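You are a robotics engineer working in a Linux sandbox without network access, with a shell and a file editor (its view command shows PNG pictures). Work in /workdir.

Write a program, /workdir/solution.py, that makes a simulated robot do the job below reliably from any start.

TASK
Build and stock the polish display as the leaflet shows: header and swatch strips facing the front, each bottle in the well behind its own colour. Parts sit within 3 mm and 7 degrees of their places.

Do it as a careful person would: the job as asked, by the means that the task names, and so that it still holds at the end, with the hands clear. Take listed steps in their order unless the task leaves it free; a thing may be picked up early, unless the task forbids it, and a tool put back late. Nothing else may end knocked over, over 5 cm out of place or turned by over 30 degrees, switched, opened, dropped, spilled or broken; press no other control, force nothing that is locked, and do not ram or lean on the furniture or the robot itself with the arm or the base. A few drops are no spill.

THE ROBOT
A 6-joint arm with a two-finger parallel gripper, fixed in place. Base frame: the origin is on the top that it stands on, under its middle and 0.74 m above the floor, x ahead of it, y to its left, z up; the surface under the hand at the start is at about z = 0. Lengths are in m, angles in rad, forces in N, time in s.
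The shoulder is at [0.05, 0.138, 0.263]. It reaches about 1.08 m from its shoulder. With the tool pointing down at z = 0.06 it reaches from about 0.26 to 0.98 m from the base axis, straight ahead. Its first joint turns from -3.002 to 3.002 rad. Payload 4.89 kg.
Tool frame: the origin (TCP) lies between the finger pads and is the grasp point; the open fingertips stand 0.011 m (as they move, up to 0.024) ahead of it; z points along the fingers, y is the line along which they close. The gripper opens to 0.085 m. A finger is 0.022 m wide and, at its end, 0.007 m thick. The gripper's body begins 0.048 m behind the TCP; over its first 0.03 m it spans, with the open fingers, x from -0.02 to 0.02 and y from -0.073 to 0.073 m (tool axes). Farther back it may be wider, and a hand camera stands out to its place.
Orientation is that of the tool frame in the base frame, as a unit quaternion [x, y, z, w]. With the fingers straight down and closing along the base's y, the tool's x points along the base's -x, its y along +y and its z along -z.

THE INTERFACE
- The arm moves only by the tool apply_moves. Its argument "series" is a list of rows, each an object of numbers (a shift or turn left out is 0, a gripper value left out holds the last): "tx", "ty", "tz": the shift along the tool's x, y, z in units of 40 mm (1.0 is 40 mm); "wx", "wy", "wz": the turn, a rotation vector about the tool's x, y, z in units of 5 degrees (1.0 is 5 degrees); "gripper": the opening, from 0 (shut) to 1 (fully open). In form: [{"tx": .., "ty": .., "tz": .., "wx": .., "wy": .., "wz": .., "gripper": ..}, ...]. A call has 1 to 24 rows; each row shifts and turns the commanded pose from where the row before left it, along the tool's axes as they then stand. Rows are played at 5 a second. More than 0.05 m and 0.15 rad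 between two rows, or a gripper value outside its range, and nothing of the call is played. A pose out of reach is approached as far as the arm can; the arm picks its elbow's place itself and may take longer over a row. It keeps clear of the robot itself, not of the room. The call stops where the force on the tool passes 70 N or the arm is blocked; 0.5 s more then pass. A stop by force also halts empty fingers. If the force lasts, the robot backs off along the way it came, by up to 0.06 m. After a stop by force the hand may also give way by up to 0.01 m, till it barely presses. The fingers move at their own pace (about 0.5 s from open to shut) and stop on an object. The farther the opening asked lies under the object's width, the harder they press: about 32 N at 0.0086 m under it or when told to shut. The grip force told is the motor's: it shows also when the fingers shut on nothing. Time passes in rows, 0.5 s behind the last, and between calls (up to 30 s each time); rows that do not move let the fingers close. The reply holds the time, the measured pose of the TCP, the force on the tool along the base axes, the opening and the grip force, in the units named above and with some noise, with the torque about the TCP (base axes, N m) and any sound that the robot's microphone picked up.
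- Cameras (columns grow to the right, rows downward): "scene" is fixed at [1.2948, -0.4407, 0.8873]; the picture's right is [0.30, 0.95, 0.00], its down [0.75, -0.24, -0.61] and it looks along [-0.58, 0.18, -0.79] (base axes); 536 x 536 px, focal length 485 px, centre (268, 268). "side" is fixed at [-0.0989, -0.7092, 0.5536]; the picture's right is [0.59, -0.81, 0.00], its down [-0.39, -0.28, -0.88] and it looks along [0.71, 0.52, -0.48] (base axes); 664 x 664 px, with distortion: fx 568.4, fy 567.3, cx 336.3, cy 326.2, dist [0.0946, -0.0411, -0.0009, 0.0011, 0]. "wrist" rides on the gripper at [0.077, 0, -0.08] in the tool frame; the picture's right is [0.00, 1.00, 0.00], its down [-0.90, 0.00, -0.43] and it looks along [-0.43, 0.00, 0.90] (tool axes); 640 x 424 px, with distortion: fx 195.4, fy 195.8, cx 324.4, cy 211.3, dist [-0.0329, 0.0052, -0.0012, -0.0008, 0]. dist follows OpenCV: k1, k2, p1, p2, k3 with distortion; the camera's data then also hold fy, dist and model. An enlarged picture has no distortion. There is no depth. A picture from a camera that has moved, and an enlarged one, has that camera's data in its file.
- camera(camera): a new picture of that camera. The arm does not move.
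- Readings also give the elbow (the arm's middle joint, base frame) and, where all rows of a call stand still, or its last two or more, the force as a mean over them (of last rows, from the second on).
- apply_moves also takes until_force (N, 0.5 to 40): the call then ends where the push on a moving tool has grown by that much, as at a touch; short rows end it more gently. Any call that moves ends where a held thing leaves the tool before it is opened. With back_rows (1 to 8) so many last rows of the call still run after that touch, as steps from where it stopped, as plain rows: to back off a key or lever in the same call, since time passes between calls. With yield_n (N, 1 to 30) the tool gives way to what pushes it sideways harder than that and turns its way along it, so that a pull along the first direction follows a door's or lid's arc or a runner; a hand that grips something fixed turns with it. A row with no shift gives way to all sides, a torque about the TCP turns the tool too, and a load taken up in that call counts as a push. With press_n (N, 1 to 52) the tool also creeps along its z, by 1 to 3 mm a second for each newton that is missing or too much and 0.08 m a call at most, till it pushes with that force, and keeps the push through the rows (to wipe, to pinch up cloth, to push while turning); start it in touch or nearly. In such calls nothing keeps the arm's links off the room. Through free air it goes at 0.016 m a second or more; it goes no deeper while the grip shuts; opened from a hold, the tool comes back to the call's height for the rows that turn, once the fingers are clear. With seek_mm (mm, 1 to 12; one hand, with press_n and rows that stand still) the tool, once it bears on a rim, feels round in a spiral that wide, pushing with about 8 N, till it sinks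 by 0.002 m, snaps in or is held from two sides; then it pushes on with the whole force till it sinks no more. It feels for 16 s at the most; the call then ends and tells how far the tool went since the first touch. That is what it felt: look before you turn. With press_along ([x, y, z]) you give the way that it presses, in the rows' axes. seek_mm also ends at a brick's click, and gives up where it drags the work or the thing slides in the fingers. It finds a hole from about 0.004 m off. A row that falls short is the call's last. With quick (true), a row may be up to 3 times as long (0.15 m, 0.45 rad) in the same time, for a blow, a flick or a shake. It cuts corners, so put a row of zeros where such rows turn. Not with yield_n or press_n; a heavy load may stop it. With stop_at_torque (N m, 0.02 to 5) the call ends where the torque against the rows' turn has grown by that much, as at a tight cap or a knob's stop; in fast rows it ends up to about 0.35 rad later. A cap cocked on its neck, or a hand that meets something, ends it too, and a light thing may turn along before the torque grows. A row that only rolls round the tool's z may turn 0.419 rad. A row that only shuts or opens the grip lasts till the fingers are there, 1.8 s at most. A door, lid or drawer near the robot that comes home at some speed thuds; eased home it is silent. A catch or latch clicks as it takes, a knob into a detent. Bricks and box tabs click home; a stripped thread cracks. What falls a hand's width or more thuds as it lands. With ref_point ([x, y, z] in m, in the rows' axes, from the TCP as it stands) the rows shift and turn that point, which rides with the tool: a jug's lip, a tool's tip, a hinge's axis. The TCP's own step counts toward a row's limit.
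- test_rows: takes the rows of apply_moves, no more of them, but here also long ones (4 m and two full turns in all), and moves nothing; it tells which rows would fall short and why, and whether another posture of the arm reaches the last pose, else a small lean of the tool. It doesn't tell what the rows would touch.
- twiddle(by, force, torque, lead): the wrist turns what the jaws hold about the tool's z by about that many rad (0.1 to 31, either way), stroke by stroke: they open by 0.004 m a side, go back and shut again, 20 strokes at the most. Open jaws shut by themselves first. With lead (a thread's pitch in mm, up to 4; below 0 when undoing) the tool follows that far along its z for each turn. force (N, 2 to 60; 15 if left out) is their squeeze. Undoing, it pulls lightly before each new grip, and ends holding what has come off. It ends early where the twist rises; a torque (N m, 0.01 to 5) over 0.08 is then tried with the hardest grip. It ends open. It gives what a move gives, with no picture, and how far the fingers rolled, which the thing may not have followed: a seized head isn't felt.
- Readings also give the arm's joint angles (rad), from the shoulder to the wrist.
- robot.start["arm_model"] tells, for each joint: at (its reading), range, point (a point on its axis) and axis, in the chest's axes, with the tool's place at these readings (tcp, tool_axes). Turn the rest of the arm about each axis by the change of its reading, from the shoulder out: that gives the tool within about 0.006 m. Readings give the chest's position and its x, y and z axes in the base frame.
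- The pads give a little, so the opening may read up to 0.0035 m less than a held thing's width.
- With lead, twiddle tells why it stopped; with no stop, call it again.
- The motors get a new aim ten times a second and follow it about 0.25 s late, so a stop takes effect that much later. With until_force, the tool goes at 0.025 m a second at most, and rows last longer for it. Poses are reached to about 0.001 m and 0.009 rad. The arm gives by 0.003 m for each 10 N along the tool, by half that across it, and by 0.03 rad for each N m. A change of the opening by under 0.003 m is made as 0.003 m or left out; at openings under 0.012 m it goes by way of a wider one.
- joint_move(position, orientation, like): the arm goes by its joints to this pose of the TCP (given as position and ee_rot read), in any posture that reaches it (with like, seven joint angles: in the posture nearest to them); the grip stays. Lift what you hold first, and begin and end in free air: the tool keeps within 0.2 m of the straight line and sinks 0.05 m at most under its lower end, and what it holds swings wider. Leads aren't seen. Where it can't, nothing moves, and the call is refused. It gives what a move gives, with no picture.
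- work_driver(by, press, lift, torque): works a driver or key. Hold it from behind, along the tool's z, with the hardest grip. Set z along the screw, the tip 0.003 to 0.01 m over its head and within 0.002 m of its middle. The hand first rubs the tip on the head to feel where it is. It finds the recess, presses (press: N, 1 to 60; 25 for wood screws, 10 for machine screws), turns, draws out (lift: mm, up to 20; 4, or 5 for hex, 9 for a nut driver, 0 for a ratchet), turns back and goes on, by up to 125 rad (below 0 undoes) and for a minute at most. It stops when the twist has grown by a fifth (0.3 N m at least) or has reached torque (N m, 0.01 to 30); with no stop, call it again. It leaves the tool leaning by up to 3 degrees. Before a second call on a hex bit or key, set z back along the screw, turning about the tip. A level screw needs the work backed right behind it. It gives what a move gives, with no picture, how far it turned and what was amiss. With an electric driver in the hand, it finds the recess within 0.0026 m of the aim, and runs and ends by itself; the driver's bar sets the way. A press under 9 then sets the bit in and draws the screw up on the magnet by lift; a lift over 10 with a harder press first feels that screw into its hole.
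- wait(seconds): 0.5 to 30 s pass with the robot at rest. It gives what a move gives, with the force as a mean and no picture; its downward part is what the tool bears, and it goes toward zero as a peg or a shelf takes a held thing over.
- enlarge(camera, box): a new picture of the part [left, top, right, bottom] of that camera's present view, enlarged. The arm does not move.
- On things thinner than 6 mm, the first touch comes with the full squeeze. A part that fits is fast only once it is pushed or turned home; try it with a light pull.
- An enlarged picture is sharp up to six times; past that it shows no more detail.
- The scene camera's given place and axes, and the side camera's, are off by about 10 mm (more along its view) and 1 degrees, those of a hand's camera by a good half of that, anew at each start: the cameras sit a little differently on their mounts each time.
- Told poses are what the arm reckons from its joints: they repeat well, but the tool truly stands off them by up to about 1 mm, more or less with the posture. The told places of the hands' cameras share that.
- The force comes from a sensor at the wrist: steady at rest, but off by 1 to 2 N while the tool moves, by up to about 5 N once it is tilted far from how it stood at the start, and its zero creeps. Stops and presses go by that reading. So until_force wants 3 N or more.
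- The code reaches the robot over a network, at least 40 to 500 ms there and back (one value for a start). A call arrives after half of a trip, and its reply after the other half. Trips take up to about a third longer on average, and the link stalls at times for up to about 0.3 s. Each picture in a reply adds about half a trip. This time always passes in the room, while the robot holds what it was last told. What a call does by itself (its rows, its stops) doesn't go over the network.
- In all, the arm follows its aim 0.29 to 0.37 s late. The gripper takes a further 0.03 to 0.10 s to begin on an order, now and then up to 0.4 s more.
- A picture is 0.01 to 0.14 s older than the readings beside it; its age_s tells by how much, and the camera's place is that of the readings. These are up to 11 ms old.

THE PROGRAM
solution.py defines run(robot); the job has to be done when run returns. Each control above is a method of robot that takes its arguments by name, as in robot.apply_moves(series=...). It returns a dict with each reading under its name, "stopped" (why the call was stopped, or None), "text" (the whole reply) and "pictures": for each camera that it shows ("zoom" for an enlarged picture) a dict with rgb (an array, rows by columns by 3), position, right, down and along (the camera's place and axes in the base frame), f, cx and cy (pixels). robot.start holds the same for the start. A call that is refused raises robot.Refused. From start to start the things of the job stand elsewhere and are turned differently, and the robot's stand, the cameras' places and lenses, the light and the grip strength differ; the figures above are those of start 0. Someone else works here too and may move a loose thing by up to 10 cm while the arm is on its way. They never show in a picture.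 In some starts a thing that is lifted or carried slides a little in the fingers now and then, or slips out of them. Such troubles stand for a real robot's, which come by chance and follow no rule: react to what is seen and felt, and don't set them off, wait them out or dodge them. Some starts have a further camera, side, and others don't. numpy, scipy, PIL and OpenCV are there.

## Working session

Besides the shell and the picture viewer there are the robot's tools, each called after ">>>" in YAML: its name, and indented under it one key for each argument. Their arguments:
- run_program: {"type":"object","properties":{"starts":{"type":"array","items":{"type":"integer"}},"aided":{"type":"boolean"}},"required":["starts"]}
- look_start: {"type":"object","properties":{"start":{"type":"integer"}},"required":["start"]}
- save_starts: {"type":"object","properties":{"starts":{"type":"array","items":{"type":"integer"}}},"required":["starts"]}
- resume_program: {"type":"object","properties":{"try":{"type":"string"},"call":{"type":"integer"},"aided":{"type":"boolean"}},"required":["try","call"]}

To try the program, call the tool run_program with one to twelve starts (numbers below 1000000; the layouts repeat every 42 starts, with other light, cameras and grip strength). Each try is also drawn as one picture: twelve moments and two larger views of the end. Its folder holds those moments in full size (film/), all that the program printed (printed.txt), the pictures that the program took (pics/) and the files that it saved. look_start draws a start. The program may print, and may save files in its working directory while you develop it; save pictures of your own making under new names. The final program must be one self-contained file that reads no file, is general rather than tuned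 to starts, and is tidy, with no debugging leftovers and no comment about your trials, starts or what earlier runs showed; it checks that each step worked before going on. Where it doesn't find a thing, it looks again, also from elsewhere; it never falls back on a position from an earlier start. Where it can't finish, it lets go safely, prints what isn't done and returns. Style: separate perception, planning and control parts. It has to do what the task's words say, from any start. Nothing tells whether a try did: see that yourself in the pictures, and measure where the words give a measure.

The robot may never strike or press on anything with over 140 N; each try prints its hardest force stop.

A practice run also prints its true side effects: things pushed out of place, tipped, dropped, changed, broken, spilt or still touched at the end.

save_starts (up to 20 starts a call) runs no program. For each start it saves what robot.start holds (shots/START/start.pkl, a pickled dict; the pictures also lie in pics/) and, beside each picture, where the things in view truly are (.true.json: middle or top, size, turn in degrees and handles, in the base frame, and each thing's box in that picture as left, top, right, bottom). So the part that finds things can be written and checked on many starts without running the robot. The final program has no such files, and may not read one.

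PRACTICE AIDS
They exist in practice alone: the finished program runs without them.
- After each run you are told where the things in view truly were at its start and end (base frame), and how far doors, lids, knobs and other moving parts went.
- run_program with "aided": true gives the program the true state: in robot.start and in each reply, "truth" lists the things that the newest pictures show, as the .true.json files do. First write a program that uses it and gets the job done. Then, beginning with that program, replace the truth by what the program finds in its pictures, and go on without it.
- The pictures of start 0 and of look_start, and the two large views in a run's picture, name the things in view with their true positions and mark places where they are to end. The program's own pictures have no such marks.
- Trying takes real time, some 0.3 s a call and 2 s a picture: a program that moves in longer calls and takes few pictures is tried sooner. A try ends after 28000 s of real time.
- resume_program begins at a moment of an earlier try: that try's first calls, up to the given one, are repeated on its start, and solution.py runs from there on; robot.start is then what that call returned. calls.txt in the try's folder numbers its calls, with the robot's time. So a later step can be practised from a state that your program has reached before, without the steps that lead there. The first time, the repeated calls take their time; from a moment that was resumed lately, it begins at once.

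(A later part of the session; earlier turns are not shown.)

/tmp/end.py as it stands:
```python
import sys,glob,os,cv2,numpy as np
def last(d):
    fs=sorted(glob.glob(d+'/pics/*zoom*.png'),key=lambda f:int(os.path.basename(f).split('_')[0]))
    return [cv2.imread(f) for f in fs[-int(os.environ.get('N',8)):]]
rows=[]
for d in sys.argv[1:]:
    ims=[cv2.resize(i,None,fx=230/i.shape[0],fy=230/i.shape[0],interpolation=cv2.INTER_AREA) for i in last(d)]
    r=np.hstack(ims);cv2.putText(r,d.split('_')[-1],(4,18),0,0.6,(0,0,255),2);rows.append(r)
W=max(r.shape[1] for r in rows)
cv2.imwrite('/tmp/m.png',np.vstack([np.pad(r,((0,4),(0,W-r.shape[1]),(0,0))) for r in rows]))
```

```bash
cd /workdir && cat solution.py | sed -n 1,520p
```

```text
"""Builds and stocks the nail polish display.

Perception finds the parts by laying edge models over the camera pictures,
planning chooses grasps and routes, control moves the arm, and the job at the
end ties these together and checks each step.
"""
from contextlib import suppress
from functools import lru_cache
from itertools import chain, islice, product

import cv2
import numpy as np
from numpy.linalg import inv
from scipy.optimize import linear_sum_assignment
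from scipy.spatial.transform import Rotation


# ----------------------------------------------------------------------------
# Geometry: poses are 4 x 4 matrices, lengths in m, angles in degrees
# ----------------------------------------------------------------------------
X, Y, Z = np.eye(3)


def pose(xyz=(0, 0, 0), yaw=0.0, pitch=0.0, roll=0.0):
    T = np.eye(4)
    T[:3, :3] = Rotation.from_euler("ZYX", [yaw, pitch, roll], degrees=True).as_matrix()
    T[:3, 3] = xyz
    return T


def frame(R, origin):
    T = np.eye(4)
    T[:3, :3] = R
    T[:3, 3] = origin
    return T


def twist(v):
    """Pose from a shift and a rotation vector (rad)."""
    return frame(cv2.Rodrigues(np.array(v[3:6], float))[0], v[:3])


def apply(T, points):
    return np.asarray(points, float) @ T[:3, :3].T + T[:3, 3]


def shifted(T, by):
    return frame(T[:3, :3], T[:3, 3] + by)


def raised(T, by):
    return shifted(T, Z * by)


def rotvec(R):
    return Rotation.from_matrix(R).as_rotvec()


def yaw_of(T):
    return np.degrees(np.arctan2(T[1, 0], T[0, 0]))


def lean_of(T):
    return np.degrees(np.arccos(np.clip(T[2, 2], -1, 1)))


def wrap(angle):
    return (angle + 180.0) % 360.0 - 180.0


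def unit(v):
    return v / np.maximum(np.linalg.norm(v, axis=-1, keepdims=True), 1e-12)


def apart(A, B):
    """Distance and angle between two poses."""
    return (np.linalg.norm(A[:3, 3] - B[:3, 3]),
            np.degrees(np.linalg.norm(rotvec(A[:3, :3].T @ B[:3, :3]))))


def box(x, y, z):
    """Box as its two corners, from its three ranges in mm."""
    return np.array([x, y, z], float).T / 1000


def corners(b):
    return np.array([[b[i, 0], b[j, 1], b[k, 2]] for i in (0, 1) for j in (0, 1) for k in (0, 1)])


def rays_hit(eye, points, boxes):
    """Which of the segments from eye to the points pass through one of the boxes."""
    d = points - eye
    d = np.where(np.abs(d) < 1e-9, 1e-9, d)[:, None]
    a, b = (boxes[:, 0] - eye) / d, (boxes[:, 1] - eye) / d
    near, far = np.minimum(a, b).max(2), np.maximum(a, b).min(2)
    return ((near < far) & (near < 1) & (far > 0)).any(1)


def skin(boxes, step=0.007):
    """Points spread over the faces of boxes."""
    points = []
    for low, high in boxes:
        mesh = np.stack(np.meshgrid(*(np.linspace(a, b, 2 + int((b - a) / step)) for a, b in zip(low, high))), -1)
        points.append(mesh[((mesh == low) | (mesh == high)).any(-1)])
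    return np.vstack(points)


def distance_to(points, T, boxes):
    beyond = np.abs(apply(inv(T), points)[:, None] - boxes.mean(1)) - (boxes[:, 1] - boxes[:, 0]) / 2
    return (np.linalg.norm(np.maximum(beyond, 0), axis=2) + np.minimum(beyond.max(2), 0)).min(1)


# ----------------------------------------------------------------------------
# Models of the parts, written in mm. A part's origin is the middle of its foot
# and its front faces -y. An edge sample is a row of: point, tangent, the
# normals of the two faces that meet there, and whether their crease shows.
# ----------------------------------------------------------------------------
def outline(points, step=5.0, trim=1.5):
    """Points and outward normals along an anticlockwise polygon."""
    samples = []
    for a, b in zip(np.array(points, float), np.roll(points, -1, 0)):
        length, along = np.linalg.norm(b - a), unit(b - a)
        end = min(trim, 0.35 * length)
        for s in np.linspace(end, length - end, max(3, round(length / step))):
            samples.append([*(a + s * along), along[1], -along[0]])
    return np.array(samples)


def oblong(x, y, width, depth, **spacing):
    return outline([(x + i * width / 2, y + j * depth / 2)
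                    for i, j in ((-1, -1), (1, -1), (1, 1), (-1, 1))], **spacing)


def ring(x, y, radius, count=20):
    angle = np.arange(count) * 2 * np.pi / count
    return np.c_[x + radius * np.cos(angle), y + radius * np.sin(angle), np.cos(angle), np.sin(angle)]


def sweep(path, profile, creases):
    """Edges left by drawing a profile of (offset, height) points along a path."""
    path, profile = np.array(path), np.array(profile, float)
    out = np.c_[path[:, 2:], np.zeros(len(path))]
    normals = [-d[1] * out + d[0] * Z for d in unit(np.diff(profile, axis=0))]
    return np.vstack([
        np.c_[(np.c_[path[:, :2], np.full(len(path), height)] + offset * out) / 1000,
              np.cross(Z, out), a, b, np.full(len(path), crease)]
        for (offset, height), a, b, crease in zip(profile[1:-1], normals, normals[1:], creases)])


def slab(path, low, high, bevel, crease=0):
    profile = [(-9, high), (-bevel, high), (0, high - bevel), (0, low + bevel), (-bevel, low), (-9, low)]
    return sweep(path, profile, (crease, 0, 0, crease))


def hollow(path, top, chamfer=1.8):
    profile = [(-9, top), (-chamfer, top), (0, top - chamfer), (0, top - 9)]
    return sweep(path * [1, 1, -1, -1], profile, (1, 1))


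def moved_edges(T, edges):
    turned = [edges[:, k:k + 3] @ T[:3, :3].T for k in (3, 6, 9)]
    return np.hstack([apply(T, edges[:, :3]), *turned, edges[:, 12:]])


def plate(points, thickness, bevel, step=4.0):
    """Edges of an upright plate whose face is a polygon in x and z."""
    edges = [slab(outline(points, step), -thickness / 2, thickness / 2, bevel, crease=1)]
    points = np.array(points, float)
    for before, at, after in zip(np.roll(points, 1, 0), points, np.roll(points, -1, 0)):
        a, b = unit(at - before), unit(after - at)
        if a[0] * b[1] - a[1] * b[0] > 0.9:
            x, y = (at + (b - a) * bevel / 2) / 1000
            edges += [[[x, y, s * thickness / 1000, *Z, a[1], -a[0], 0, b[1], -b[0], 0, 1]]
                      for s in (-0.24, -0.08, 0.08, 0.24)]
    return moved_edges(pose(roll=90), np.vstack(edges))


def printed(path, y):
    """Edges of a patch on an upright face that looks to the front."""
    return moved_edges(pose(roll=90), sweep(path, [(-1, -y), (0, -y), (1, -y)], (1,)))


def flanks(low, high, count, facets=20):
    """Edges down the side of a round thing, between two (radius, height) points."""
    slope, edges = unit(np.subtract(high, low)), []
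    for angle, s in product(np.arange(facets) * 2 * np.pi / facets, np.linspace(0, 1, count)):
        out = [np.array([np.cos(a), np.sin(a), 0]) for a in angle + np.array([0, -1, 1]) * np.pi / facets]
        radius, height = np.add(low, s * np.subtract(high, low)) / 1000
        edges.append([*(radius * out[0] + height * Z), *(slope[0] * out[0] + slope[1] * Z),
                      *(slope[1] * out[1] - slope[0] * Z), *(slope[1] * out[2] - slope[0] * Z), 0])
    return np.array(edges)


class Shape:
    """Edges to look for, boxes that stand for the solid, and spots that show its paint."""

    def __init__(self, edges, boxes, paint=None, spots=((0,), (0,), (0,))):
        self.edges, self.boxes = np.vstack(edges), np.array(boxes)
        self.paint, self.spots = paint, np.array(list(product(*spots))) / 1000
        self.bounds = np.array([self.boxes[:, 0].min(0), self.boxes[:, 1].max(0)])
        inset = np.minimum(0.0025, (self.boxes[:, 1] - self.boxes[:, 0]) / 4)
        self.cores = self.boxes + np.stack([inset, -inset], 1)


WELLS_X = (-72, -24, 24, 72)
SIDES_X = (-112, 112)

BASE = Shape(
    [slab(oblong(0, 0, 256, 200, trim=9), 0, 20, 1.0, crease=1), hollow(oblong(0, -85, 181, 4.85), 20),
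     *(hollow(oblong(x, 28, 9.3, 131), 20) for x in SIDES_X),
     *(hollow(ring(x, -59, 14.7), 20) for x in WELLS_X)],
    [box((-128, 128), (-100, 100), (0, 20))], "dark", ((-105, 0, 105), (-80, 0, 80), (18,)))

TIER = Shape(
    [slab(oblong(0, 0, 246, 53, trim=5), 0, 14, 0.8), hollow(oblong(0, -19, 181, 4.8), 14),
     *(hollow(oblong(x, 0, 9.6, 25.2), 14) for x in SIDES_X),
     *(hollow(ring(x, 7, 14.7), 14) for x in WELLS_X)],
    [box((-123, 123), (-26.5, 26.5), (0, 14))], "white", ((-96, -48, 0, 48, 96), (-8, 14), (12,)))

SIDE = Shape(
    [plate([(-65, 0), (65, 0), (65, 114), (58.4, 114), (58.4, 94), (53.6, 94), (53.6, 114), (47, 114),
            (47, 84), (30, 84), (30, 96), (6, 96), (6, 84), (-10, 84), (-10, 49.2), (-26, 49.2),
            (-26, 61.2), (-50, 61.2), (-50, 49.2), (-65, 49.2)], 8, 0.6)],
    [box(x, (-4, 4), (0, top)) for x, top in (((-65, 65), 49.2), ((-50, -26), 61.2), ((-10, 65), 84),
                                               ((6, 30), 96), ((47, 65), 114))],
    "pink", ((-52, -18, 18, 52), (0,), (25, 42)))

HEADER = Shape(
    [plate([(-107, 0), (107, 0), (107, 14), (125, 14), (125, 108), (123.1, 115), (118, 120.1), (111, 122),
            (-111, 122), (-118, 120.1), (-123.1, 115), (-125, 108), (-125, 14), (-107, 14)], 4, 0.5)],
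    [box((-107, 107), (-2, 2), (0, 122)), box((-125, 125), (-2, 2), (14, 118))],
    "purple", ((-105, -35, 35, 105), (0,), (40, 70, 112)))

STRIP = Shape(
    [plate([(-90, 0), (90, 0), (90, 25), (-90, 25)], 4, 0.5),
     *(printed(oblong(x, 16, 32, 13, trim=5), -2) for x in WELLS_X)],
    [box((-90, 90), (-2, 2), (0, 25))])

# A strip of which it is not known which way round it is, with its length upright. Its ends are sampled densely.
PLANK = Shape(
    [moved_edges(pose(roll=90), slab(path, -2, 2, 0.5, crease=1))
     for path in (oblong(0, 90, 25, 180, step=14), [s for s in oblong(0, 90, 25, 180, step=2.5) if s[3]])],
    [box((-12.5, 12.5), (-2, 2), (0, 180))])
STRIP_IN_PLANK = [pose(Z * 0.09, yaw, pitch) @ pose(Z * -0.0125) for yaw in (0, 180) for pitch in (-90, 90)]

BOTTLE = Shape(
    [sweep(ring(0, 0, 0), [(0, 76), (6.7, 76), (7.6, 75), (8.5, 41), (0, 41)], (0, 0, 1)),
     sweep(ring(0, 0, 0), [(8, 40.5), (11.5, 36.5), (13.5, 30), (13.5, 1), (0, 1)], (0, 0, 0)),
     flanks((8.45, 44), (7.65, 73), 9), flanks((13.5, 6), (13.5, 28), 6)],
    [box((-13.5, 13.5), (-13.5, 13.5), (0, 38)), box((-8.5, 8.5), (-8.5, 8.5), (38, 76))],
    "dark", ((0,), (0,), (44, 52, 60, 68)))

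LEAFLET = Shape(
    [plate([(-210, 0), (210, 0), (210, 297), (-210, 297)], 2, 0.1, 20),
     *(plate([(x, z), (x + 100, z), (x + 100, z + 130), (x, z + 130)], 0.4, 0.1, 20)
       for x, z in product((-200, -100, 0, 100), (8, 138)))],
    [box((-215, 215), (0, 20), (0, 302))], "white", ((-195, -100, 0, 100, 195), (0,), (16, 138, 262)))
LEAFLET_STAND = np.array([box((-215, 215), (0, 130), (0, 302))])

FULL_GAP = 0.085


def finger_tip(gap):
    """How far the fingertips stand ahead of the TCP at this opening."""
    return np.sqrt(0.05715 ** 2 - max(0.0, gap / 2 - 0.0054) ** 2) - 0.0324


def hand_boxes(gap):
    """The gripper in the tool frame; the last box is its camera."""
    tip, pad = finger_tip(gap) * 1000, gap * 500
    flare = np.interp((0.36, 0.62, 0.88, 1), (0, 1), (pad + 31, 62 + pad / 4))
    bands = ((0, 7, 11, pad, pad + 7.5), (7, 15, 11, pad, pad + 11), (15, 38, 11, pad, pad + 14),
             (38, 52, 20, pad, pad + 31), (52, 62, 20, pad, flare[0]), (62, 72, 20, min(pad, 20), flare[1]),
             (72, 82, 20, min(pad, 8), flare[2]), (82, 112, 20, min(pad, 8), flare[3]))
    fingers = [box((-half, half), sorted((s * inner, s * outer)), (tip - back, tip - front))
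               for s in (-1, 1) for front, back, half, inner, outer in bands]
    return np.array([*fingers, box((-38, 38), (-44, 44), (-240, -63)),
                     box((-56, -38), (-20, 20), (-132, -84)), box((38, 105), (-16, 16), (-124, -76))])


@lru_cache(maxsize=32)
def hand_skin(gap, step=0.007):
    return skin(hand_boxes(gap), step)


# ----------------------------------------------------------------------------
# Perception: pictures, and fitting a model to their edges
# ----------------------------------------------------------------------------
PAINTS = {
    "dark": lambda r, g, b: np.maximum(np.maximum(r, g), b) < 0.45,
    "white": lambda r, g, b: (g > 0.5) & (np.abs(r - g) < 0.12) & (np.abs(b - g) < 0.15),
    "pink": lambda r, g, b: (r > 1.1 * g) & (b > 1.02 * g) & (r > b) & (r > 0.25),
    "purple": lambda r, g, b: (b > 1.2 * g) & (r > 1.1 * g) & (b > 0.95 * r),
}


def picture_pose(picture):
    U, _, V = np.linalg.svd(np.array([picture[k] for k in ("right", "down", "along")], float).T)
    return frame(U @ V, picture["position"])


class Camera:
    """A camera's lens, its colour cast, and how far its true place lies from the told one.

    If it overexposes, its gamma spreads the bright tones.
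    """

    def __init__(self, name, picture):
        self.name, self.told = name, picture_pose(picture)
        self.f, self.centre = picture["f"], np.array([picture["cx"], picture["cy"]])
        self.size = np.array(picture["rgb"].shape[1::-1])
        self.radial = list(picture.get("dist", (0, 0)))[:2]
        self.error, self.slack = np.eye(4), 0.0003 if name == "wrist" else 0.0004
        pixels = picture["rgb"][::4, ::4].reshape(-1, 3).astype(float)
        pale = np.median(pixels[pixels.min(1) >= np.percentile(pixels.min(1), 60)], 0)
        self.cast = (pale / pale.mean()).astype(np.float32)
        self.gamma = float(1 + 3.5 * (pixels.min(1) > 250).mean())

    def window(self, told, points):
        """The part of the whole picture that holds the points, or None."""
        q = apply(inv(told @ self.error), points)
        q = np.clip(q[:, :2] / np.maximum(q[:, 2:], 0.01), -2, 2)
        r2 = (q ** 2).sum(1, keepdims=True)
        uv = q * (1 + self.radial[0] * r2 + self.radial[1] * r2 ** 2) * self.f + self.centre
        low, high = np.clip(uv.min(0), 0, self.size), np.clip(uv.max(0), 0, self.size)
        if (high - low).min() < 4:
            return None
        half = np.maximum((high - low) / 2, self.size / 12)
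        middle = np.clip((low + high) / 2, half, self.size - half)
        return [int(v) for v in (*(middle - half), *(middle + half))]


class View:
    """An undistorted picture, with the solids that were in its way as (pose, boxes)."""

    def __init__(self, camera, picture, blockers=()):
        self.camera, self.told, self.blockers = camera, picture_pose(picture), list(blockers)
        self.f, self.centre = picture["f"], np.array([picture["cx"], picture["cy"]]) - 0.5
        self.size = np.array(picture["rgb"].shape[1::-1])
        self.image = cv2.GaussianBlur((picture["rgb"] / (255 * camera.cast)) ** camera.gamma, (0, 0), 0.7)
        self.glare = cv2.erode(picture["rgb"].min(2), np.ones((5, 5), np.uint8)) > 248

    @property
    def pose(self):
        return self.told @ self.camera.error

    def project(self, points):
        q = apply(inv(self.pose), points)
        return q[..., :2] / np.maximum(q[..., 2:], 1e-3) * self.f + self.centre

    def shows(self, points, blockers=()):
        """Which points lie in the picture, outside its glare, with nothing in front of them."""
        uv = self.project(points)
        free = ((uv > 4) & (uv < self.size - 5)).all(1)
        free[free] = ~self.glare[tuple(np.rint(uv[free]).astype(int).T[::-1])]
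        for T, boxes in (*self.blockers, *blockers):
            back = inv(T)
            free[free] = ~rays_hit(apply(back, self.pose[:3, 3]), apply(back, points[free]), boxes)
        return free

    def sample(self, uv):
        uv = uv.astype(np.float32)
        return cv2.remap(self.image, uv[..., 0], uv[..., 1], cv2.INTER_LINEAR, borderMode=cv2.BORDER_REPLICATE)

    @lru_cache(maxsize=6)
    def paint_mask(self, paint):
        return PAINTS[paint](*np.moveaxis(self.image, 2, 0)).ravel()

    @lru_cache(maxsize=6)
    def edge_map(self):
        """For eight directions, how clearly an edge runs that way through each pixel."""
        gx, gy = (cv2.Sobel(self.image, cv2.CV_32F, *order) / 8 for order in ((1, 0), (0, 1)))
        a, b = (cv2.GaussianBlur(m.sum(2), (0, 0), 1.0) for m in (gy * gy - gx * gx, -2 * gx * gy))
        power = np.hypot(a, b) / (self.image.mean(2) + 0.05)
        strength = power / (power + max(0.0003, 8 * np.median(power)))
        angle = np.arctan2(b, a)[..., None] - np.arange(8, dtype=np.float32) * np.float32(np.pi / 4)
        return (255 * strength[..., None] * np.exp(3 * (np.cos(angle) - 1))).astype(np.uint8)

    @lru_cache(maxsize=12)
    def edge_field(self, radius):
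        """The edge map spread over a radius (px); clutter that runs all ways counts for less."""
        wide = cv2.dilate(self.edge_map(), np.ones((2 * radius - 1,) * 2, np.uint8))
        wide = cv2.blur(wide, (radius // 2 * 2 + 1,) * 2).astype(np.int16)
        return ((wide - wide.sum(2, keepdims=True, dtype=np.int16) // 12) // 2).astype(np.int8)

    def steps_across(self, uv, normal, reach):
        """Offsets (px) and strengths (0 to 1) of the clearest steps of colour along each normal."""
        stride = max(0.5, reach / 24)
        s = np.arange(-reach - 2 * stride, reach + 2.01 * stride, stride)
        line = uv[:, None] + s[None, :, None] * normal[:, None]
        along = normal[:, None, ::-1] * [1, -1]
        colours = np.mean([self.sample(line + k * along) for k in (-2, -1, 0, 1, 2)], 0)
        slope = np.linalg.norm(colours[:, 2:] - colours[:, :-2], axis=2) / (4 * stride) ** 0.5
        slope /= np.sqrt(colours[:, 1:-1].mean(2) + 0.05) * 2 ** 0.5
        left, middle, right = slope[:, :-2], slope[:, 1:-1], slope[:, 2:]
        peak = middle * ((middle >= left) & (middle > right))
        offset = s[2:-2] + stride * np.clip(0.5 * (left - right) / np.minimum(left - 2 * middle + right, -1e-9), -1, 1)
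        best = np.argsort(-peak, 1)[:, :4]
        peak = np.maximum(np.take_along_axis(peak, best, 1) - 0.012, 0)
        return np.take_along_axis(offset, best, 1), peak / (peak + 0.02)


def edges_facing(eye, edges):
    """Which edges show from the eye (or eyes), as an outline or as a crease."""
    a, b = (eye @ edges[:, k:k + 3].T - (edges[:, :3] * edges[:, k:k + 3]).sum(1) for k in (6, 9))
    return (np.maximum(a, b) > 0) & ((np.minimum(a, b) <= 0) | (edges[:, 12] > 0))


def visible(view, shape, T, blockers):
    """Which of a shape's edges the view shows."""
    shown = edges_facing(apply(inv(T), view.pose[:3, 3]), shape.edges)
    shown[shown] = view.shows(apply(T, shape.edges[shown, :3]), [(T, shape.cores), *blockers])
    return shown


def edge_matches(view, edges, T, reach):
    """For each edge: how it moves with part and camera, where steps lie across it, how clear and how sure."""
    to_camera = inv(view.pose) @ T
    points, tangents = apply(to_camera, edges[:, :3]), edges[:, 3:6] @ to_camera[:3, :3].T
    across = unit(np.cross(points, tangents))
    pixel = points[:, 2] / view.f * np.linalg.norm(across[:, :2], axis=1)
    offsets, strengths = view.steps_across(view.project(apply(T, edges[:, :3])), unit(across[:, :2]),
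                                           max(2.0, reach / np.median(pixel)))
    in_part = across @ to_camera[:3, :3]
    motion = np.c_[in_part, np.cross(edges[:, :3], in_part), -across, -np.cross(points, across)]
    return motion, offsets * pixel[:, None], strengths, np.hypot(view.camera.slack, 0.6 * pixel)[:, None]


def spread(shift, turn):
    """Doubt about a pose along and about its own axes, from mm and degrees."""
    return np.r_[np.broadcast_to(shift, 3) / 1000, np.radians(np.broadcast_to(turn, 3))]


def as_twist(T):
    return np.r_[T[:3, 3], rotvec(T[:3, :3])]


def fit(views, shape, guess, doubt, blockers=(), reaches=(0.003, 0.0015, 0.001), camera_doubt=None):
    """The pose near the guess that lays the shape on the pictures' edges, and the share of edges met.

    With camera_doubt the error of the views' camera is adjusted as well.
    """
    T, support = guess, 0.0
    stiffness = np.r_[doubt, np.full(6, 1e-7) if camera_doubt is None else camera_doubt] ** -2.0
    for reach in reaches:
        seen = [(view, shape.edges[visible(view, shape, T, blockers)]) for view in views]
        matches = [edge_matches(view, edges, T, reach) for view, edges in seen if len(edges)]
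        if sum(len(m[0]) for m in matches) < 12:
            return guess, 0.0
        motion, offsets, strengths, noise = (np.concatenate(column) for column in zip(*matches))
        camera = views[0].camera
        drift = np.r_[as_twist(inv(guess) @ T), as_twist(camera.error) * (camera_doubt is not None)]
        step = np.zeros(12)
        for blur in reach * np.array([0.5, 0.4, 0.3, 0.2, 0.12, 0.06, 0, 0]):
            miss = offsets - (motion @ step)[:, None]
            near = strengths * np.exp(-0.5 * miss ** 2 / (noise ** 2 + blur ** 2))
            weight = near / (near.sum(1, keepdims=True) + 0.2) / (3 * noise) ** 2
            step = np.linalg.solve(motion.T @ (motion * weight.sum(1, keepdims=True)) + np.diag(stiffness),
                                   motion.T @ (weight * offsets).sum(1) - stiffness * drift)
        T, support = T @ twist(step[:6]), near.max(1).mean()
        if camera_doubt is not None:
            camera.error = camera.error @ twist(step[6:])
    return T, support


# ----------------------------------------------------------------------------
# Perception: searching many poses for a part
# ----------------------------------------------------------------------------
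def batches(count, weight):
    """Slices that cut a long list of poses into portions of a bearable size."""
    size = 200000 // weight
    return [slice(k, k + size) for k in range(0, count, size)]


def in_camera(view, poses, points):
    """Camera-frame poses, and the points' rays and pixel numbers (-1 outside the picture) for each pose."""
    to_camera = (inv(view.pose)[:3] @ poses).astype(np.float32)
    q = to_camera[:, :, :3] @ points.T.astype(np.float32) + to_camera[:, :, 3:]
    depth = np.maximum(q[:, 2], 1e-3)
    rays = q[:, 0] / depth, q[:, 1] / depth
    u, v = ((ray * np.float32(view.f) + np.float32(c + 0.5)).astype(np.int32) for ray, c in zip(rays, view.centre))
    inside = (u > 0) & (u < view.size[0]) & (v > 0) & (v < view.size[1])
    return to_camera, rays, np.where(inside, v * view.size[0] + u, -1)


def painted(views, shape, poses):
    """The poses at which most of the shape's spots show its paint."""
    right, seen = np.zeros(len(poses)), np.zeros(len(poses))
    for view in views:
        pixels = in_camera(view, poses, shape.spots)[2]
        right += (view.paint_mask(shape.paint)[pixels] & (pixels >= 0)).sum(1)
        seen += (pixels >= 0).sum(1)
    return poses[right > 0.5 * np.maximum(seen, len(shape.spots) / 2)]


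def propped(shape, poses, solids):
    """At which poses a shape rests on the table, a holder or the solids, with its middle between its props."""
    points = (skin(shape.boxes, 0.04) - shape.bounds.mean(0)) @ poses[:, :3, :3].transpose(0, 2, 1)
    places = (points + (poses @ np.r_[shape.bounds.mean(0), 1])[:, None, :3]).reshape(-1, 3)
    touching = np.any([places[:, 2] < 0.025, *(distance_to(places, *solid) < 0.013 for solid in solids)], 0)
    spans = points[..., :2] @ ring(0, 0, 1, 8)[:, :2].T
    return np.where(touching.reshape(len(poses), -1, 1), spans, -1).max(1).min(1) > -0.015


def edge_share(views, shape, poses, tolerance, count, blockers=()):
    """For each pose, how well about so many of the shape's edges a view are met within the tolerance."""
    total, seen = np.zeros(len(poses)), np.zeros(len(poses))
    samples = poses[np.linspace(0, len(poses) - 1, 12).astype(int)]
    for view in views:
        chance = sum(visible(view, shape, T, blockers) for T in samples) / len(samples)
        if not chance.any():
            continue
        draw = np.random.default_rng(0).random(len(chance)) ** (1 / np.maximum(chance, 1e-9) ** 2)
        edges = shape.edges[np.argsort(-draw)[:min(count, np.count_nonzero(chance))]].astype(np.float32)
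        distance = np.linalg.norm(poses[::1 + len(poses) // 500, :3, 3] - view.pose[:3, 3], axis=1)
        radius = np.clip(tolerance * view.f / np.percentile(distance, 30), 1, 40)
        field = view.edge_field(round(1.4 ** round(np.log(radius) / np.log(1.4)))).reshape(-1, 8)
        for batch in batches(len(poses), len(edges)):
            to_camera, (u, v), pixels = in_camera(view, poses[batch], edges[:, :3])
            t = to_camera[:, :, :3] @ edges[:, 3:6].T
```

>>> run_program:
  starts: [4208,4216,4218,4221,4226,4229]
  aided: false

```text
start 4208: the program ran to its end; ended at 876 s after 716 calls; force stops 0; side effects: none; picture: runs/034_start4208/film.png
truly, at the start (base frame, m): display base middle [0.57, -0.17, 0.01], turned 2.0 degrees; stepped side middle [0.83, -0.159, 0.061], turned 8.0 degrees; display tier middle [0.908, -0.353, 0.023], turned 8.0 degrees; stepped side middle [0.937, -0.198, 0.061], turned 8.0 degrees; display tier middle [0.897, -0.271, 0.023], turned 8.0 degrees; header panel middle [0.872, -0.1, 0.065], turned 8.0 degrees; red lacquer bottle middle [0.192, -0.118, 0.042], turned -3.0 degrees; pink lacquer bottle middle [0.348, -0.126, 0.042], turned -3.0 degrees; orange lacquer bottle middle [0.259, -0.337, 0.042], turned -3.0 degrees; yellow lacquer bottle middle [0.184, -0.261, 0.042], turned -3.0 degrees; cream swatch strip middle [0.604, -0.305, 0.017], turned -1.0 degrees; purple lacquer bottle middle [0.337, -0.341, 0.042], turned -3.0 degrees; blue lacquer bottle middle [0.262, -0.265, 0.042], turned -3.0 degrees; teal lacquer bottle middle [0.188, -0.19, 0.042], turned -3.0 degrees; green lacquer bottle middle [0.266, -0.194, 0.042], turned -3.0 degrees; silver swatch strip middle [0.603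, -0.373, 0.017], turned -1.0 degrees
truly, at the end (base frame, m): display base middle [0.57, -0.17, 0.01], turned 2.0 degrees; stepped side middle [0.458, -0.146, 0.063], turned 92.0 degrees; display tier middle [0.57, -0.125, 0.097], turned 2.0 degrees; stepped side middle [0.682, -0.14, 0.063], turned 92.0 degrees; display tier middle [0.571, -0.181, 0.062], turned 2.0 degrees; header panel middle [0.569, -0.088, 0.149], turned 2.0 degrees; red lacquer bottle middle [0.5, -0.231, 0.048], turned -33.0 degrees; pink lacquer bottle middle [0.548, -0.23, 0.048], turned -45.0 degrees; orange lacquer bottle middle [0.596, -0.229, 0.048], turned -17.0 degrees; yellow lacquer bottle middle [0.644, -0.227, 0.048], turned -1.0 degrees; cream swatch strip middle [0.573, -0.255, 0.025], turned 1.0 degrees; purple lacquer bottle middle [0.499, -0.177, 0.097], turned -16.0 degrees; blue lacquer bottle middle [0.548, -0.175, 0.097], turned 163.0 degrees; teal lacquer bottle middle [0.595, -0.174, 0.097], turned 147.0 degrees; green lacquer bottle middle [0.643, -0.171, 0.097], turned 149.0 degrees; silver swatch strip middle [0.572, -0.2, 0.074], turned 2.0 degrees
The display is built and stocked.

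start 4216: the program ran to its end; ended at 970 s after 736 calls; force stops 0; side effects: none; picture: runs/034_start4216/film.png
truly, at the start (base frame, m): display base middle [0.613, -0.247, 0.01], turned 8.0 degrees; stepped side middle [0.862, -0.251, 0.061], turned -2.0 degrees; display tier middle [0.831, -0.449, 0.023], turned -3.0 degrees; stepped side middle [0.96, -0.308, 0.061], turned -2.0 degrees; display tier middle [0.907, -0.373, 0.023], turned -2.0 degrees; header panel middle [0.915, -0.2, 0.065], turned -2.0 degrees; red lacquer bottle middle [0.19, -0.239, 0.042], turned -2.0 degrees; pink lacquer bottle middle [0.364, -0.237, 0.042], turned 48.0 degrees; orange lacquer bottle middle [0.258, -0.458, 0.042], turned -2.0 degrees; yellow lacquer bottle middle [0.184, -0.383, 0.042], turned -2.0 degrees; cream swatch strip middle [0.609, -0.409, 0.017], turned -1.0 degrees; purple lacquer bottle middle [0.336, -0.461, 0.042], turned -2.0 degrees; blue lacquer bottle middle [0.261, -0.386, 0.042], turned -2.0 degrees; teal lacquer bottle middle [0.187, -0.311, 0.042], turned -2.0 degrees; green lacquer bottle middle [0.264, -0.314, 0.042], turned -2.0 degrees; silver swatch strip middle [0.608, -0.477, 0.017], turned -1.0 degrees
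truly, at the end (base frame, m): display base middle [0.613, -0.247, 0.01], turned 8.0 degrees; stepped side middle [0.498, -0.236, 0.063], turned 98.0 degrees; display tier middle [0.615, -0.258, 0.062], turned 8.0 degrees; stepped side middle [0.72, -0.204, 0.063], turned 98.0 degrees; display tier middle [0.607, -0.202, 0.097], turned 8.0 degrees; header panel middle [0.6, -0.164, 0.149], turned 8.0 degrees; red lacquer bottle middle [0.55, -0.316, 0.048], turned 7.0 degrees; pink lacquer bottle middle [0.598, -0.309, 0.048], turned 26.0 degrees; orange lacquer bottle middle [0.646, -0.302, 0.048], turned 5.0 degrees; yellow lacquer bottle middle [0.692, -0.296, 0.048], turned 6.0 degrees; cream swatch strip middle [0.625, -0.331, 0.025], turned 8.0 degrees; purple lacquer bottle middle [0.543, -0.261, 0.097], turned -10.0 degrees; blue lacquer bottle middle [0.591, -0.254, 0.097], turned -9.0 degrees; teal lacquer bottle middle [0.637, -0.247, 0.097], turned 6.0 degrees; green lacquer bottle middle [0.685, -0.239, 0.097], turned -9.0 degrees; silver swatch strip middle [0.618, -0.277, 0.074], turned 8.0 degrees
top strip: it was moved
The display is built and stocked.

start 4218: the program ran to its end; ended at 833 s after 709 calls; force stops 0; side effects: none; picture: runs/034_start4218/film.png
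truly, at the start (base frame, m): display base middle [0.584, -0.249, 0.01], turned 4.0 degrees; stepped side middle [0.876, -0.254, 0.061], turned 0.0 degrees; display tier middle [0.926, -0.457, 0.023], turned 0.0 degrees; stepped side middle [0.976, -0.307, 0.061], turned 0.0 degrees; display tier middle [0.926, -0.374, 0.023], turned 0.0 degrees; header panel middle [0.926, -0.201, 0.065], turned 0.0 degrees; red lacquer bottle middle [0.206, -0.234, 0.042], turned -4.0 degrees; pink lacquer bottle middle [0.362, -0.246, 0.042], turned -4.0 degrees; orange lacquer bottle middle [0.267, -0.456, 0.042], turned -4.0 degrees; yellow lacquer bottle middle [0.195, -0.378, 0.042], turned -4.0 degrees; cream swatch strip middle [0.598, -0.406, 0.017], turned -2.0 degrees; purple lacquer bottle middle [0.345, -0.462, 0.042], turned -4.0 degrees; blue lacquer bottle middle [0.273, -0.384, 0.042], turned -4.0 degrees; teal lacquer bottle middle [0.201, -0.306, 0.042], turned -4.0 degrees; green lacquer bottle middle [0.278, -0.312, 0.042], turned -4.0 degrees; silver swatch strip middle [0.596, -0.474, 0.017], turned -2.0 degrees
truly, at the end (base frame, m): display base middle [0.584, -0.249, 0.01], turned 4.0 degrees; stepped side middle [0.471, -0.229, 0.063], turned 94.0 degrees; display tier middle [0.581, -0.205, 0.097], turned 4.0 degrees; stepped side middle [0.694, -0.215, 0.063], turned 94.0 degrees; display tier middle [0.585, -0.26, 0.062], turned 4.0 degrees; header panel middle [0.579, -0.168, 0.149], turned 4.0 degrees; red lacquer bottle middle [0.516, -0.314, 0.048], turned -16.0 degrees; pink lacquer bottle middle [0.564, -0.31, 0.048], turned -31.0 degrees; orange lacquer bottle middle [0.612, -0.307, 0.048], turned -16.0 degrees; yellow lacquer bottle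 middle [0.66, -0.303, 0.048], turned 0.0 degrees; cream swatch strip middle [0.59, -0.334, 0.025], turned 4.0 degrees; purple lacquer bottle middle [0.512, -0.259, 0.097], turned -17.0 degrees; blue lacquer bottle middle [0.56, -0.256, 0.097], turned -18.0 degrees; teal lacquer bottle middle [0.609, -0.252, 0.097], turned 179.0 degrees; green lacquer bottle middle [0.657, -0.249, 0.097], turned 164.0 degrees; silver swatch strip middle [0.587, -0.279, 0.074], turned 4.0 degrees
The display is built and stocked.

start 4221: the program ran to its end; ended at 920 s after 730 calls; force stops 0; side effects: none; picture: runs/034_start4221/film.png
truly, at the start (base frame, m): display base middle [0.616, -0.195, 0.01], turned 5.0 degrees; stepped side middle [0.908, -0.2, 0.061], turned 0.0 degrees; display tier middle [0.914, -0.428, 0.023], turned -175.0 degrees; stepped side middle [1.008, -0.253, 0.061], turned 0.0 degrees; display tier middle [0.958, -0.32, 0.023], turned 0.0 degrees; header panel middle [0.958, -0.147, 0.065], turned 0.0 degrees; red lacquer bottle middle [0.219, -0.169, 0.042], turned 1.0 degrees; pink lacquer bottle middle [0.36, -0.164, 0.042], turned 91.0 degrees; orange lacquer bottle middle [0.302, -0.383, 0.042], turned 1.0 degrees; yellow lacquer bottle middle [0.222, -0.313, 0.042], turned 1.0 degrees; cream swatch strip middle [0.653, -0.356, 0.017], turned -1.0 degrees; purple lacquer bottle middle [0.38, -0.381, 0.042], turned 1.0 degrees; blue lacquer bottle middle [0.3, -0.311, 0.042], turned 1.0 degrees; teal lacquer bottle middle [0.221, -0.241, 0.042], turned 1.0 degrees; green lacquer bottle middle [0.299, -0.239, 0.042], turned 1.0 degrees; silver swatch strip middle [0.652, -0.424, 0.017], turned -1.0 degrees
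truly, at the end (base frame, m): display base middle [0.616, -0.195, 0.01], turned 5.0 degrees; stepped side middle [0.503, -0.177, 0.063], turned 95.0 degrees; display tier middle [0.618, -0.206, 0.062], turned 5.0 degrees; stepped side middle [0.726, -0.158, 0.063], turned 95.0 degrees; display tier middle [0.613, -0.149, 0.097], turned 5.0 degrees; header panel middle [0.61, -0.11, 0.149], turned 5.0 degrees; red lacquer bottle middle [0.55, -0.26, 0.048], turned -24.0 degrees; pink lacquer bottle middle [0.598, -0.256, 0.048], turned 51.0 degrees; orange lacquer bottle middle [0.645, -0.251, 0.048], turned -8.0 degrees; yellow lacquer bottle middle [0.694, -0.248, 0.048], turned -9.0 degrees; cream swatch strip middle [0.623, -0.28, 0.025], turned 5.0 degrees; purple lacquer bottle middle [0.547, -0.205, 0.097], turned -23.0 degrees; blue lacquer bottle middle [0.594, -0.201, 0.097], turned -8.0 degrees; teal lacquer bottle middle [0.643, -0.197, 0.097], turned -9.0 degrees; green lacquer bottle middle [0.689, -0.193, 0.097], turned -24.0 degrees; silver swatch strip middle [0.62, -0.225, 0.074], turned 5.0 degrees
middle strip: it is not in the fingers
The display is built and stocked.

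start 4226: the program ran to its end; ended at 1208 s after 810 calls; force stops 0; side effects: none; picture: runs/034_start4226/film.png
truly, at the start (base frame, m): display base middle [0.611, -0.262, 0.01], turned -5.0 degrees; stepped side middle [0.888, -0.267, 0.061], turned 0.0 degrees; display tier middle [0.939, -0.47, 0.023], turned 0.0 degrees; stepped side middle [0.988, -0.319, 0.061], turned 0.0 degrees; display tier middle [0.938, -0.387, 0.023], turned 0.0 degrees; header panel middle [0.937, -0.214, 0.065], turned 0.0 degrees; red lacquer bottle middle [0.179, -0.241, 0.042], turned 14.0 degrees; pink lacquer bottle middle [0.33, -0.202, 0.042], turned 14.0 degrees; orange lacquer bottle middle [0.308, -0.431, 0.042], turned 14.0 degrees; yellow lacquer bottle middle [0.214, -0.38, 0.042], turned 14.0 degrees; cream swatch strip middle [0.59, -0.409, 0.017], turned 0.0 degrees; purple lacquer bottle middle [0.383, -0.412, 0.042], turned 14.0 degrees; blue lacquer bottle middle [0.29, -0.361, 0.042], turned 14.0 degrees; teal lacquer bottle middle [0.197, -0.31, 0.042], turned 14.0 degrees; green lacquer bottle middle [0.272, -0.291, 0.042], turned 14.0 degrees; silver swatch strip middle [0.59, -0.477, 0.017], turned 0.0 degrees
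truly, at the end (base frame, m): display base middle [0.611, -0.262, 0.01], turned -5.0 degrees; stepped side middle [0.502, -0.225, 0.063], turned 85.0 degrees; display tier middle [0.616, -0.217, 0.097], turned -5.0 degrees; stepped side middle [0.726, -0.243, 0.063], turned 85.0 degrees; display tier middle [0.612, -0.272, 0.062], turned -5.0 degrees; header panel middle [0.619, -0.18, 0.149], turned -5.0 degrees; red lacquer bottle middle [0.535, -0.314, 0.048], turned 13.0 degrees; pink lacquer bottle middle [0.583, -0.319, 0.048], turned -20.0 degrees; orange lacquer bottle middle [0.632, -0.323, 0.048], turned -5.0 degrees; yellow lacquer bottle middle [0.679, -0.327, 0.048], turned 11.0 degrees; cream swatch strip middle [0.604, -0.347, 0.025], turned -5.0 degrees; purple lacquer bottle middle [0.541, -0.259, 0.097], turned -20.0 degrees; blue lacquer bottle middle [0.589, -0.263, 0.097], turned -5.0 degrees; teal lacquer bottle middle [0.637, -0.267, 0.097], turned 10.0 degrees; green lacquer bottle middle [0.684, -0.271, 0.097], turned -6.0 degrees; silver swatch strip middle [0.611, -0.292, 0.074], turned -5.0 degrees
left side: it is not in the fingers
bottle 4 of the bottom row: it is not in the fingers
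The display is built and stocked.

start 4229: the program ran to its end; ended at 992 s after 777 calls; force stops 0; side effects: none; picture: runs/034_start4229/film.png
truly, at the start (base frame, m): display base middle [0.636, -0.198, 0.01], turned -175.0 degrees; stepped side middle [0.921, -0.206, 0.061], turned -5.0 degrees; display tier middle [0.983, -0.425, 0.023], turned 174.0 degrees; stepped side middle [1.015, -0.268, 0.061], turned -5.0 degrees; display tier middle [0.98, -0.323, 0.023], turned 175.0 degrees; header panel middle [0.975, -0.158, 0.065], turned -5.0 degrees; red lacquer bottle middle [0.234, -0.182, 0.042], turned 0.0 degrees; pink lacquer bottle middle [0.39, -0.182, 0.042], turned 0.0 degrees; orange lacquer bottle middle [0.311, -0.398, 0.042], turned 0.0 degrees; yellow lacquer bottle middle [0.234, -0.326, 0.042], turned 0.0 degrees; cream swatch strip middle [0.633, -0.353, 0.017], turned 1.0 degrees; purple lacquer bottle middle [0.389, -0.398, 0.042], turned 0.0 degrees; blue lacquer bottle middle [0.312, -0.326, 0.042], turned 0.0 degrees; teal lacquer bottle middle [0.234, -0.254, 0.042], turned 0.0 degrees; green lacquer bottle middle [0.312, -0.254, 0.042], turned 0.0 degrees; silver swatch strip middle [0.635, -0.421, 0.017], turned 1.0 degrees
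truly, at the end (base frame, m): display base middle [0.636, -0.198, 0.01], turned -175.0 degrees; stepped side middle [0.751, -0.215, 0.063], turned -85.0 degrees; display tier middle [0.64, -0.243, 0.097], turned -175.0 degrees; stepped side middle [0.527, -0.236, 0.063], turned -85.0 degrees; display tier middle [0.636, -0.188, 0.062], turned -175.0 degrees; header panel middle [0.644, -0.282, 0.149], turned -175.0 degrees; red lacquer bottle middle [0.702, -0.132, 0.048], turned 155.0 degrees; pink lacquer bottle middle [0.656, -0.137, 0.048], turned -39.0 degrees; orange lacquer bottle middle [0.607, -0.14, 0.048], turned 170.0 degrees; yellow lacquer bottle middle [0.56, -0.145, 0.048], turned -11.0 degrees; cream swatch strip middle [0.629, -0.113, 0.025], turned -175.0 degrees; purple lacquer bottle middle [0.709, -0.189, 0.097], turned 156.0 degrees; blue lacquer bottle middle [0.661, -0.193, 0.097], turned 171.0 degrees; teal lacquer bottle middle [0.614, -0.197, 0.097], turned -10.0 degrees; green lacquer bottle middle [0.565, -0.202, 0.097], turned 156.0 degrees; silver swatch strip middle [0.635, -0.169, 0.074], turned -174.0 degrees
header: it needs a closer look
The display is built and stocked.
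```

```bash
cd /workdir && cat > /tmp/meas.py <<'EOF'
import numpy as np,sys
# per start: base(x,y,yaw); side,side ; tier mid, tier top; header; 4 bottom; cream; 4 mid; silver  (x,y,z[,yaw])
T={'sideA':(-112,28,63),'sideB':(112,28,63),'tierM':(0,-10,62),'tierT':(0,46,97),'header':(0,84,149),
'red':(-72,-59,48),'pink':(-24,-59,48),'orange':(24,-59,48),'yellow':(72,-59,48),'cream':(0,-85,25),
'purple':(-72,-3,97),'blue':(-24,-3,97),'teal':(24,-3,97),'green':(72,-3,97),'silver':(0,-29,74)}
def meas(name,base,rows):
    P=np.array(rows,float); t=np.array(list(T.values()),float)
    best=None
    for yaw in np.arange(base[2]-0.5,base[2]+0.501,0.05):
        c,s=np.cos(np.radians(yaw)),np.sin(np.radians(yaw))
        d=P[:,:2]-base[:2]; q=np.c_[c*d[:,0]+s*d[:,1],-s*d[:,0]+c*d[:,1],P[:,2]]
        e=q-t
        if best is None or (e**2).sum()<best[0]: best=((e**2).sum(),yaw,e)
    e=best[2];n=np.linalg.norm(e,axis=1);k=n.argmax()
    print(name,'yaw %.2f'%best[1],'worst',list(T)[k],'%.1f mm'%n[k],e[k].round(1),'| header',e[4].round(1),'mean %.1f'%n.mean())
if __name__=='__main__':
    meas(4208,(570,-170,2),[(458,-146,63),(682,-140,63),(571,-181,62),(570,-125,97),(569,-88,149),(500,-231,48),(548,-230,48),(596,-229,48),(644,-227,48),(573,-255,25),(499,-177,97),(548,-175,97),(595,-174,97),(643,-171,97),(572,-200,74)])
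    meas(4216,(613,-247,8),[(498,-236,63),(720,-204,63),(615,-258,62),(607,-202,97),(600,-164,149),(550,-316,48),(598,-309,48),(646,-302,48),(692,-296,48),(625,-331,25),(543,-261,97),(591,-254,97),(637,-247,97),(685,-239,97),(618,-277,74)])
    meas(4218,(584,-249,4),[(471,-229,63),(694,-215,63),(585,-260,62),(581,-205,97),(579,-168,149),(516,-314,48),(564,-310,48),(612,-307,48),(660,-303,48),(590,-334,25),(512,-259,97),(560,-256,97),(609,-252,97),(657,-249,97),(587,-279,74)])
    meas(4221,(616,-195,5),[(503,-177,63),(726,-158,63),(618,-206,62),(613,-149,97),(610,-110,149),(550,-260,48),(598,-256,48),(645,-251,48),(694,-248,48),(623,-280,25),(547,-205,97),(594,-201,97),(643,-197,97),(689,-193,97),(620,-225,74)])
    meas(4226,(611,-262,-5),[(502,-225,63),(726,-243,63),(612,-272,62),(616,-217,97),(619,-180,149),(535,-314,48),(583,-319,48),(632,-323,48),(679,-327,48),(604,-347,25),(541,-259,97),(589,-263,97),(637,-267,97),(684,-271,97),(611,-292,74)])
    meas(4229,(636,-198,-175),[(751,-215,63),(527,-236,63),(636,-188,62),(640,-243,97),(644,-282,149),(702,-132,48),(656,-137,48),(607,-140,48),(560,-145,48),(629,-113,25),(709,-189,97),(661,-193,97),(614,-197,97),(565,-202,97),(635,-169,74)])
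EOF
python /tmp/meas.py; N=4 python /tmp/end.py runs/034_start4208 runs/034_start4216 runs/034_start4218 && cp /tmp/m.png /tmp/m1.png && N=4 python /tmp/end.py runs/034_start4221 runs/034_start4226 runs/034_start4229 && cp /tmp/m.png /tmp/m2.png
```

```text
4208 yaw 1.65 worst header 2.4 mm [ 1.4 -2.   0. ] | header [ 1.4 -2.   0. ] mean 1.3
4216 yaw 8.35 worst silver 1.5 mm [ 0.6 -1.4  0. ] | header [-0.8  0.   0. ] mean 0.8
4218 yaw 3.85 worst header 2.9 mm [ 0.4 -2.8  0. ] | header [ 0.4 -2.8  0. ] mean 1.4
4221 yaw 4.90 worst teal 3.0 mm [ 2.7 -1.3  0. ] | header [1.3 1.2 0. ] mean 1.4
4226 yaw -4.60 worst silver 2.6 mm [ 2.4 -0.9  0. ] | header [ 1.4 -1.6  0. ] mean 1.5
4229 yaw -174.95 worst teal 2.2 mm [-2.2  0.1  0. ] | header [-0.6  0.4  0. ] mean 1.2
```

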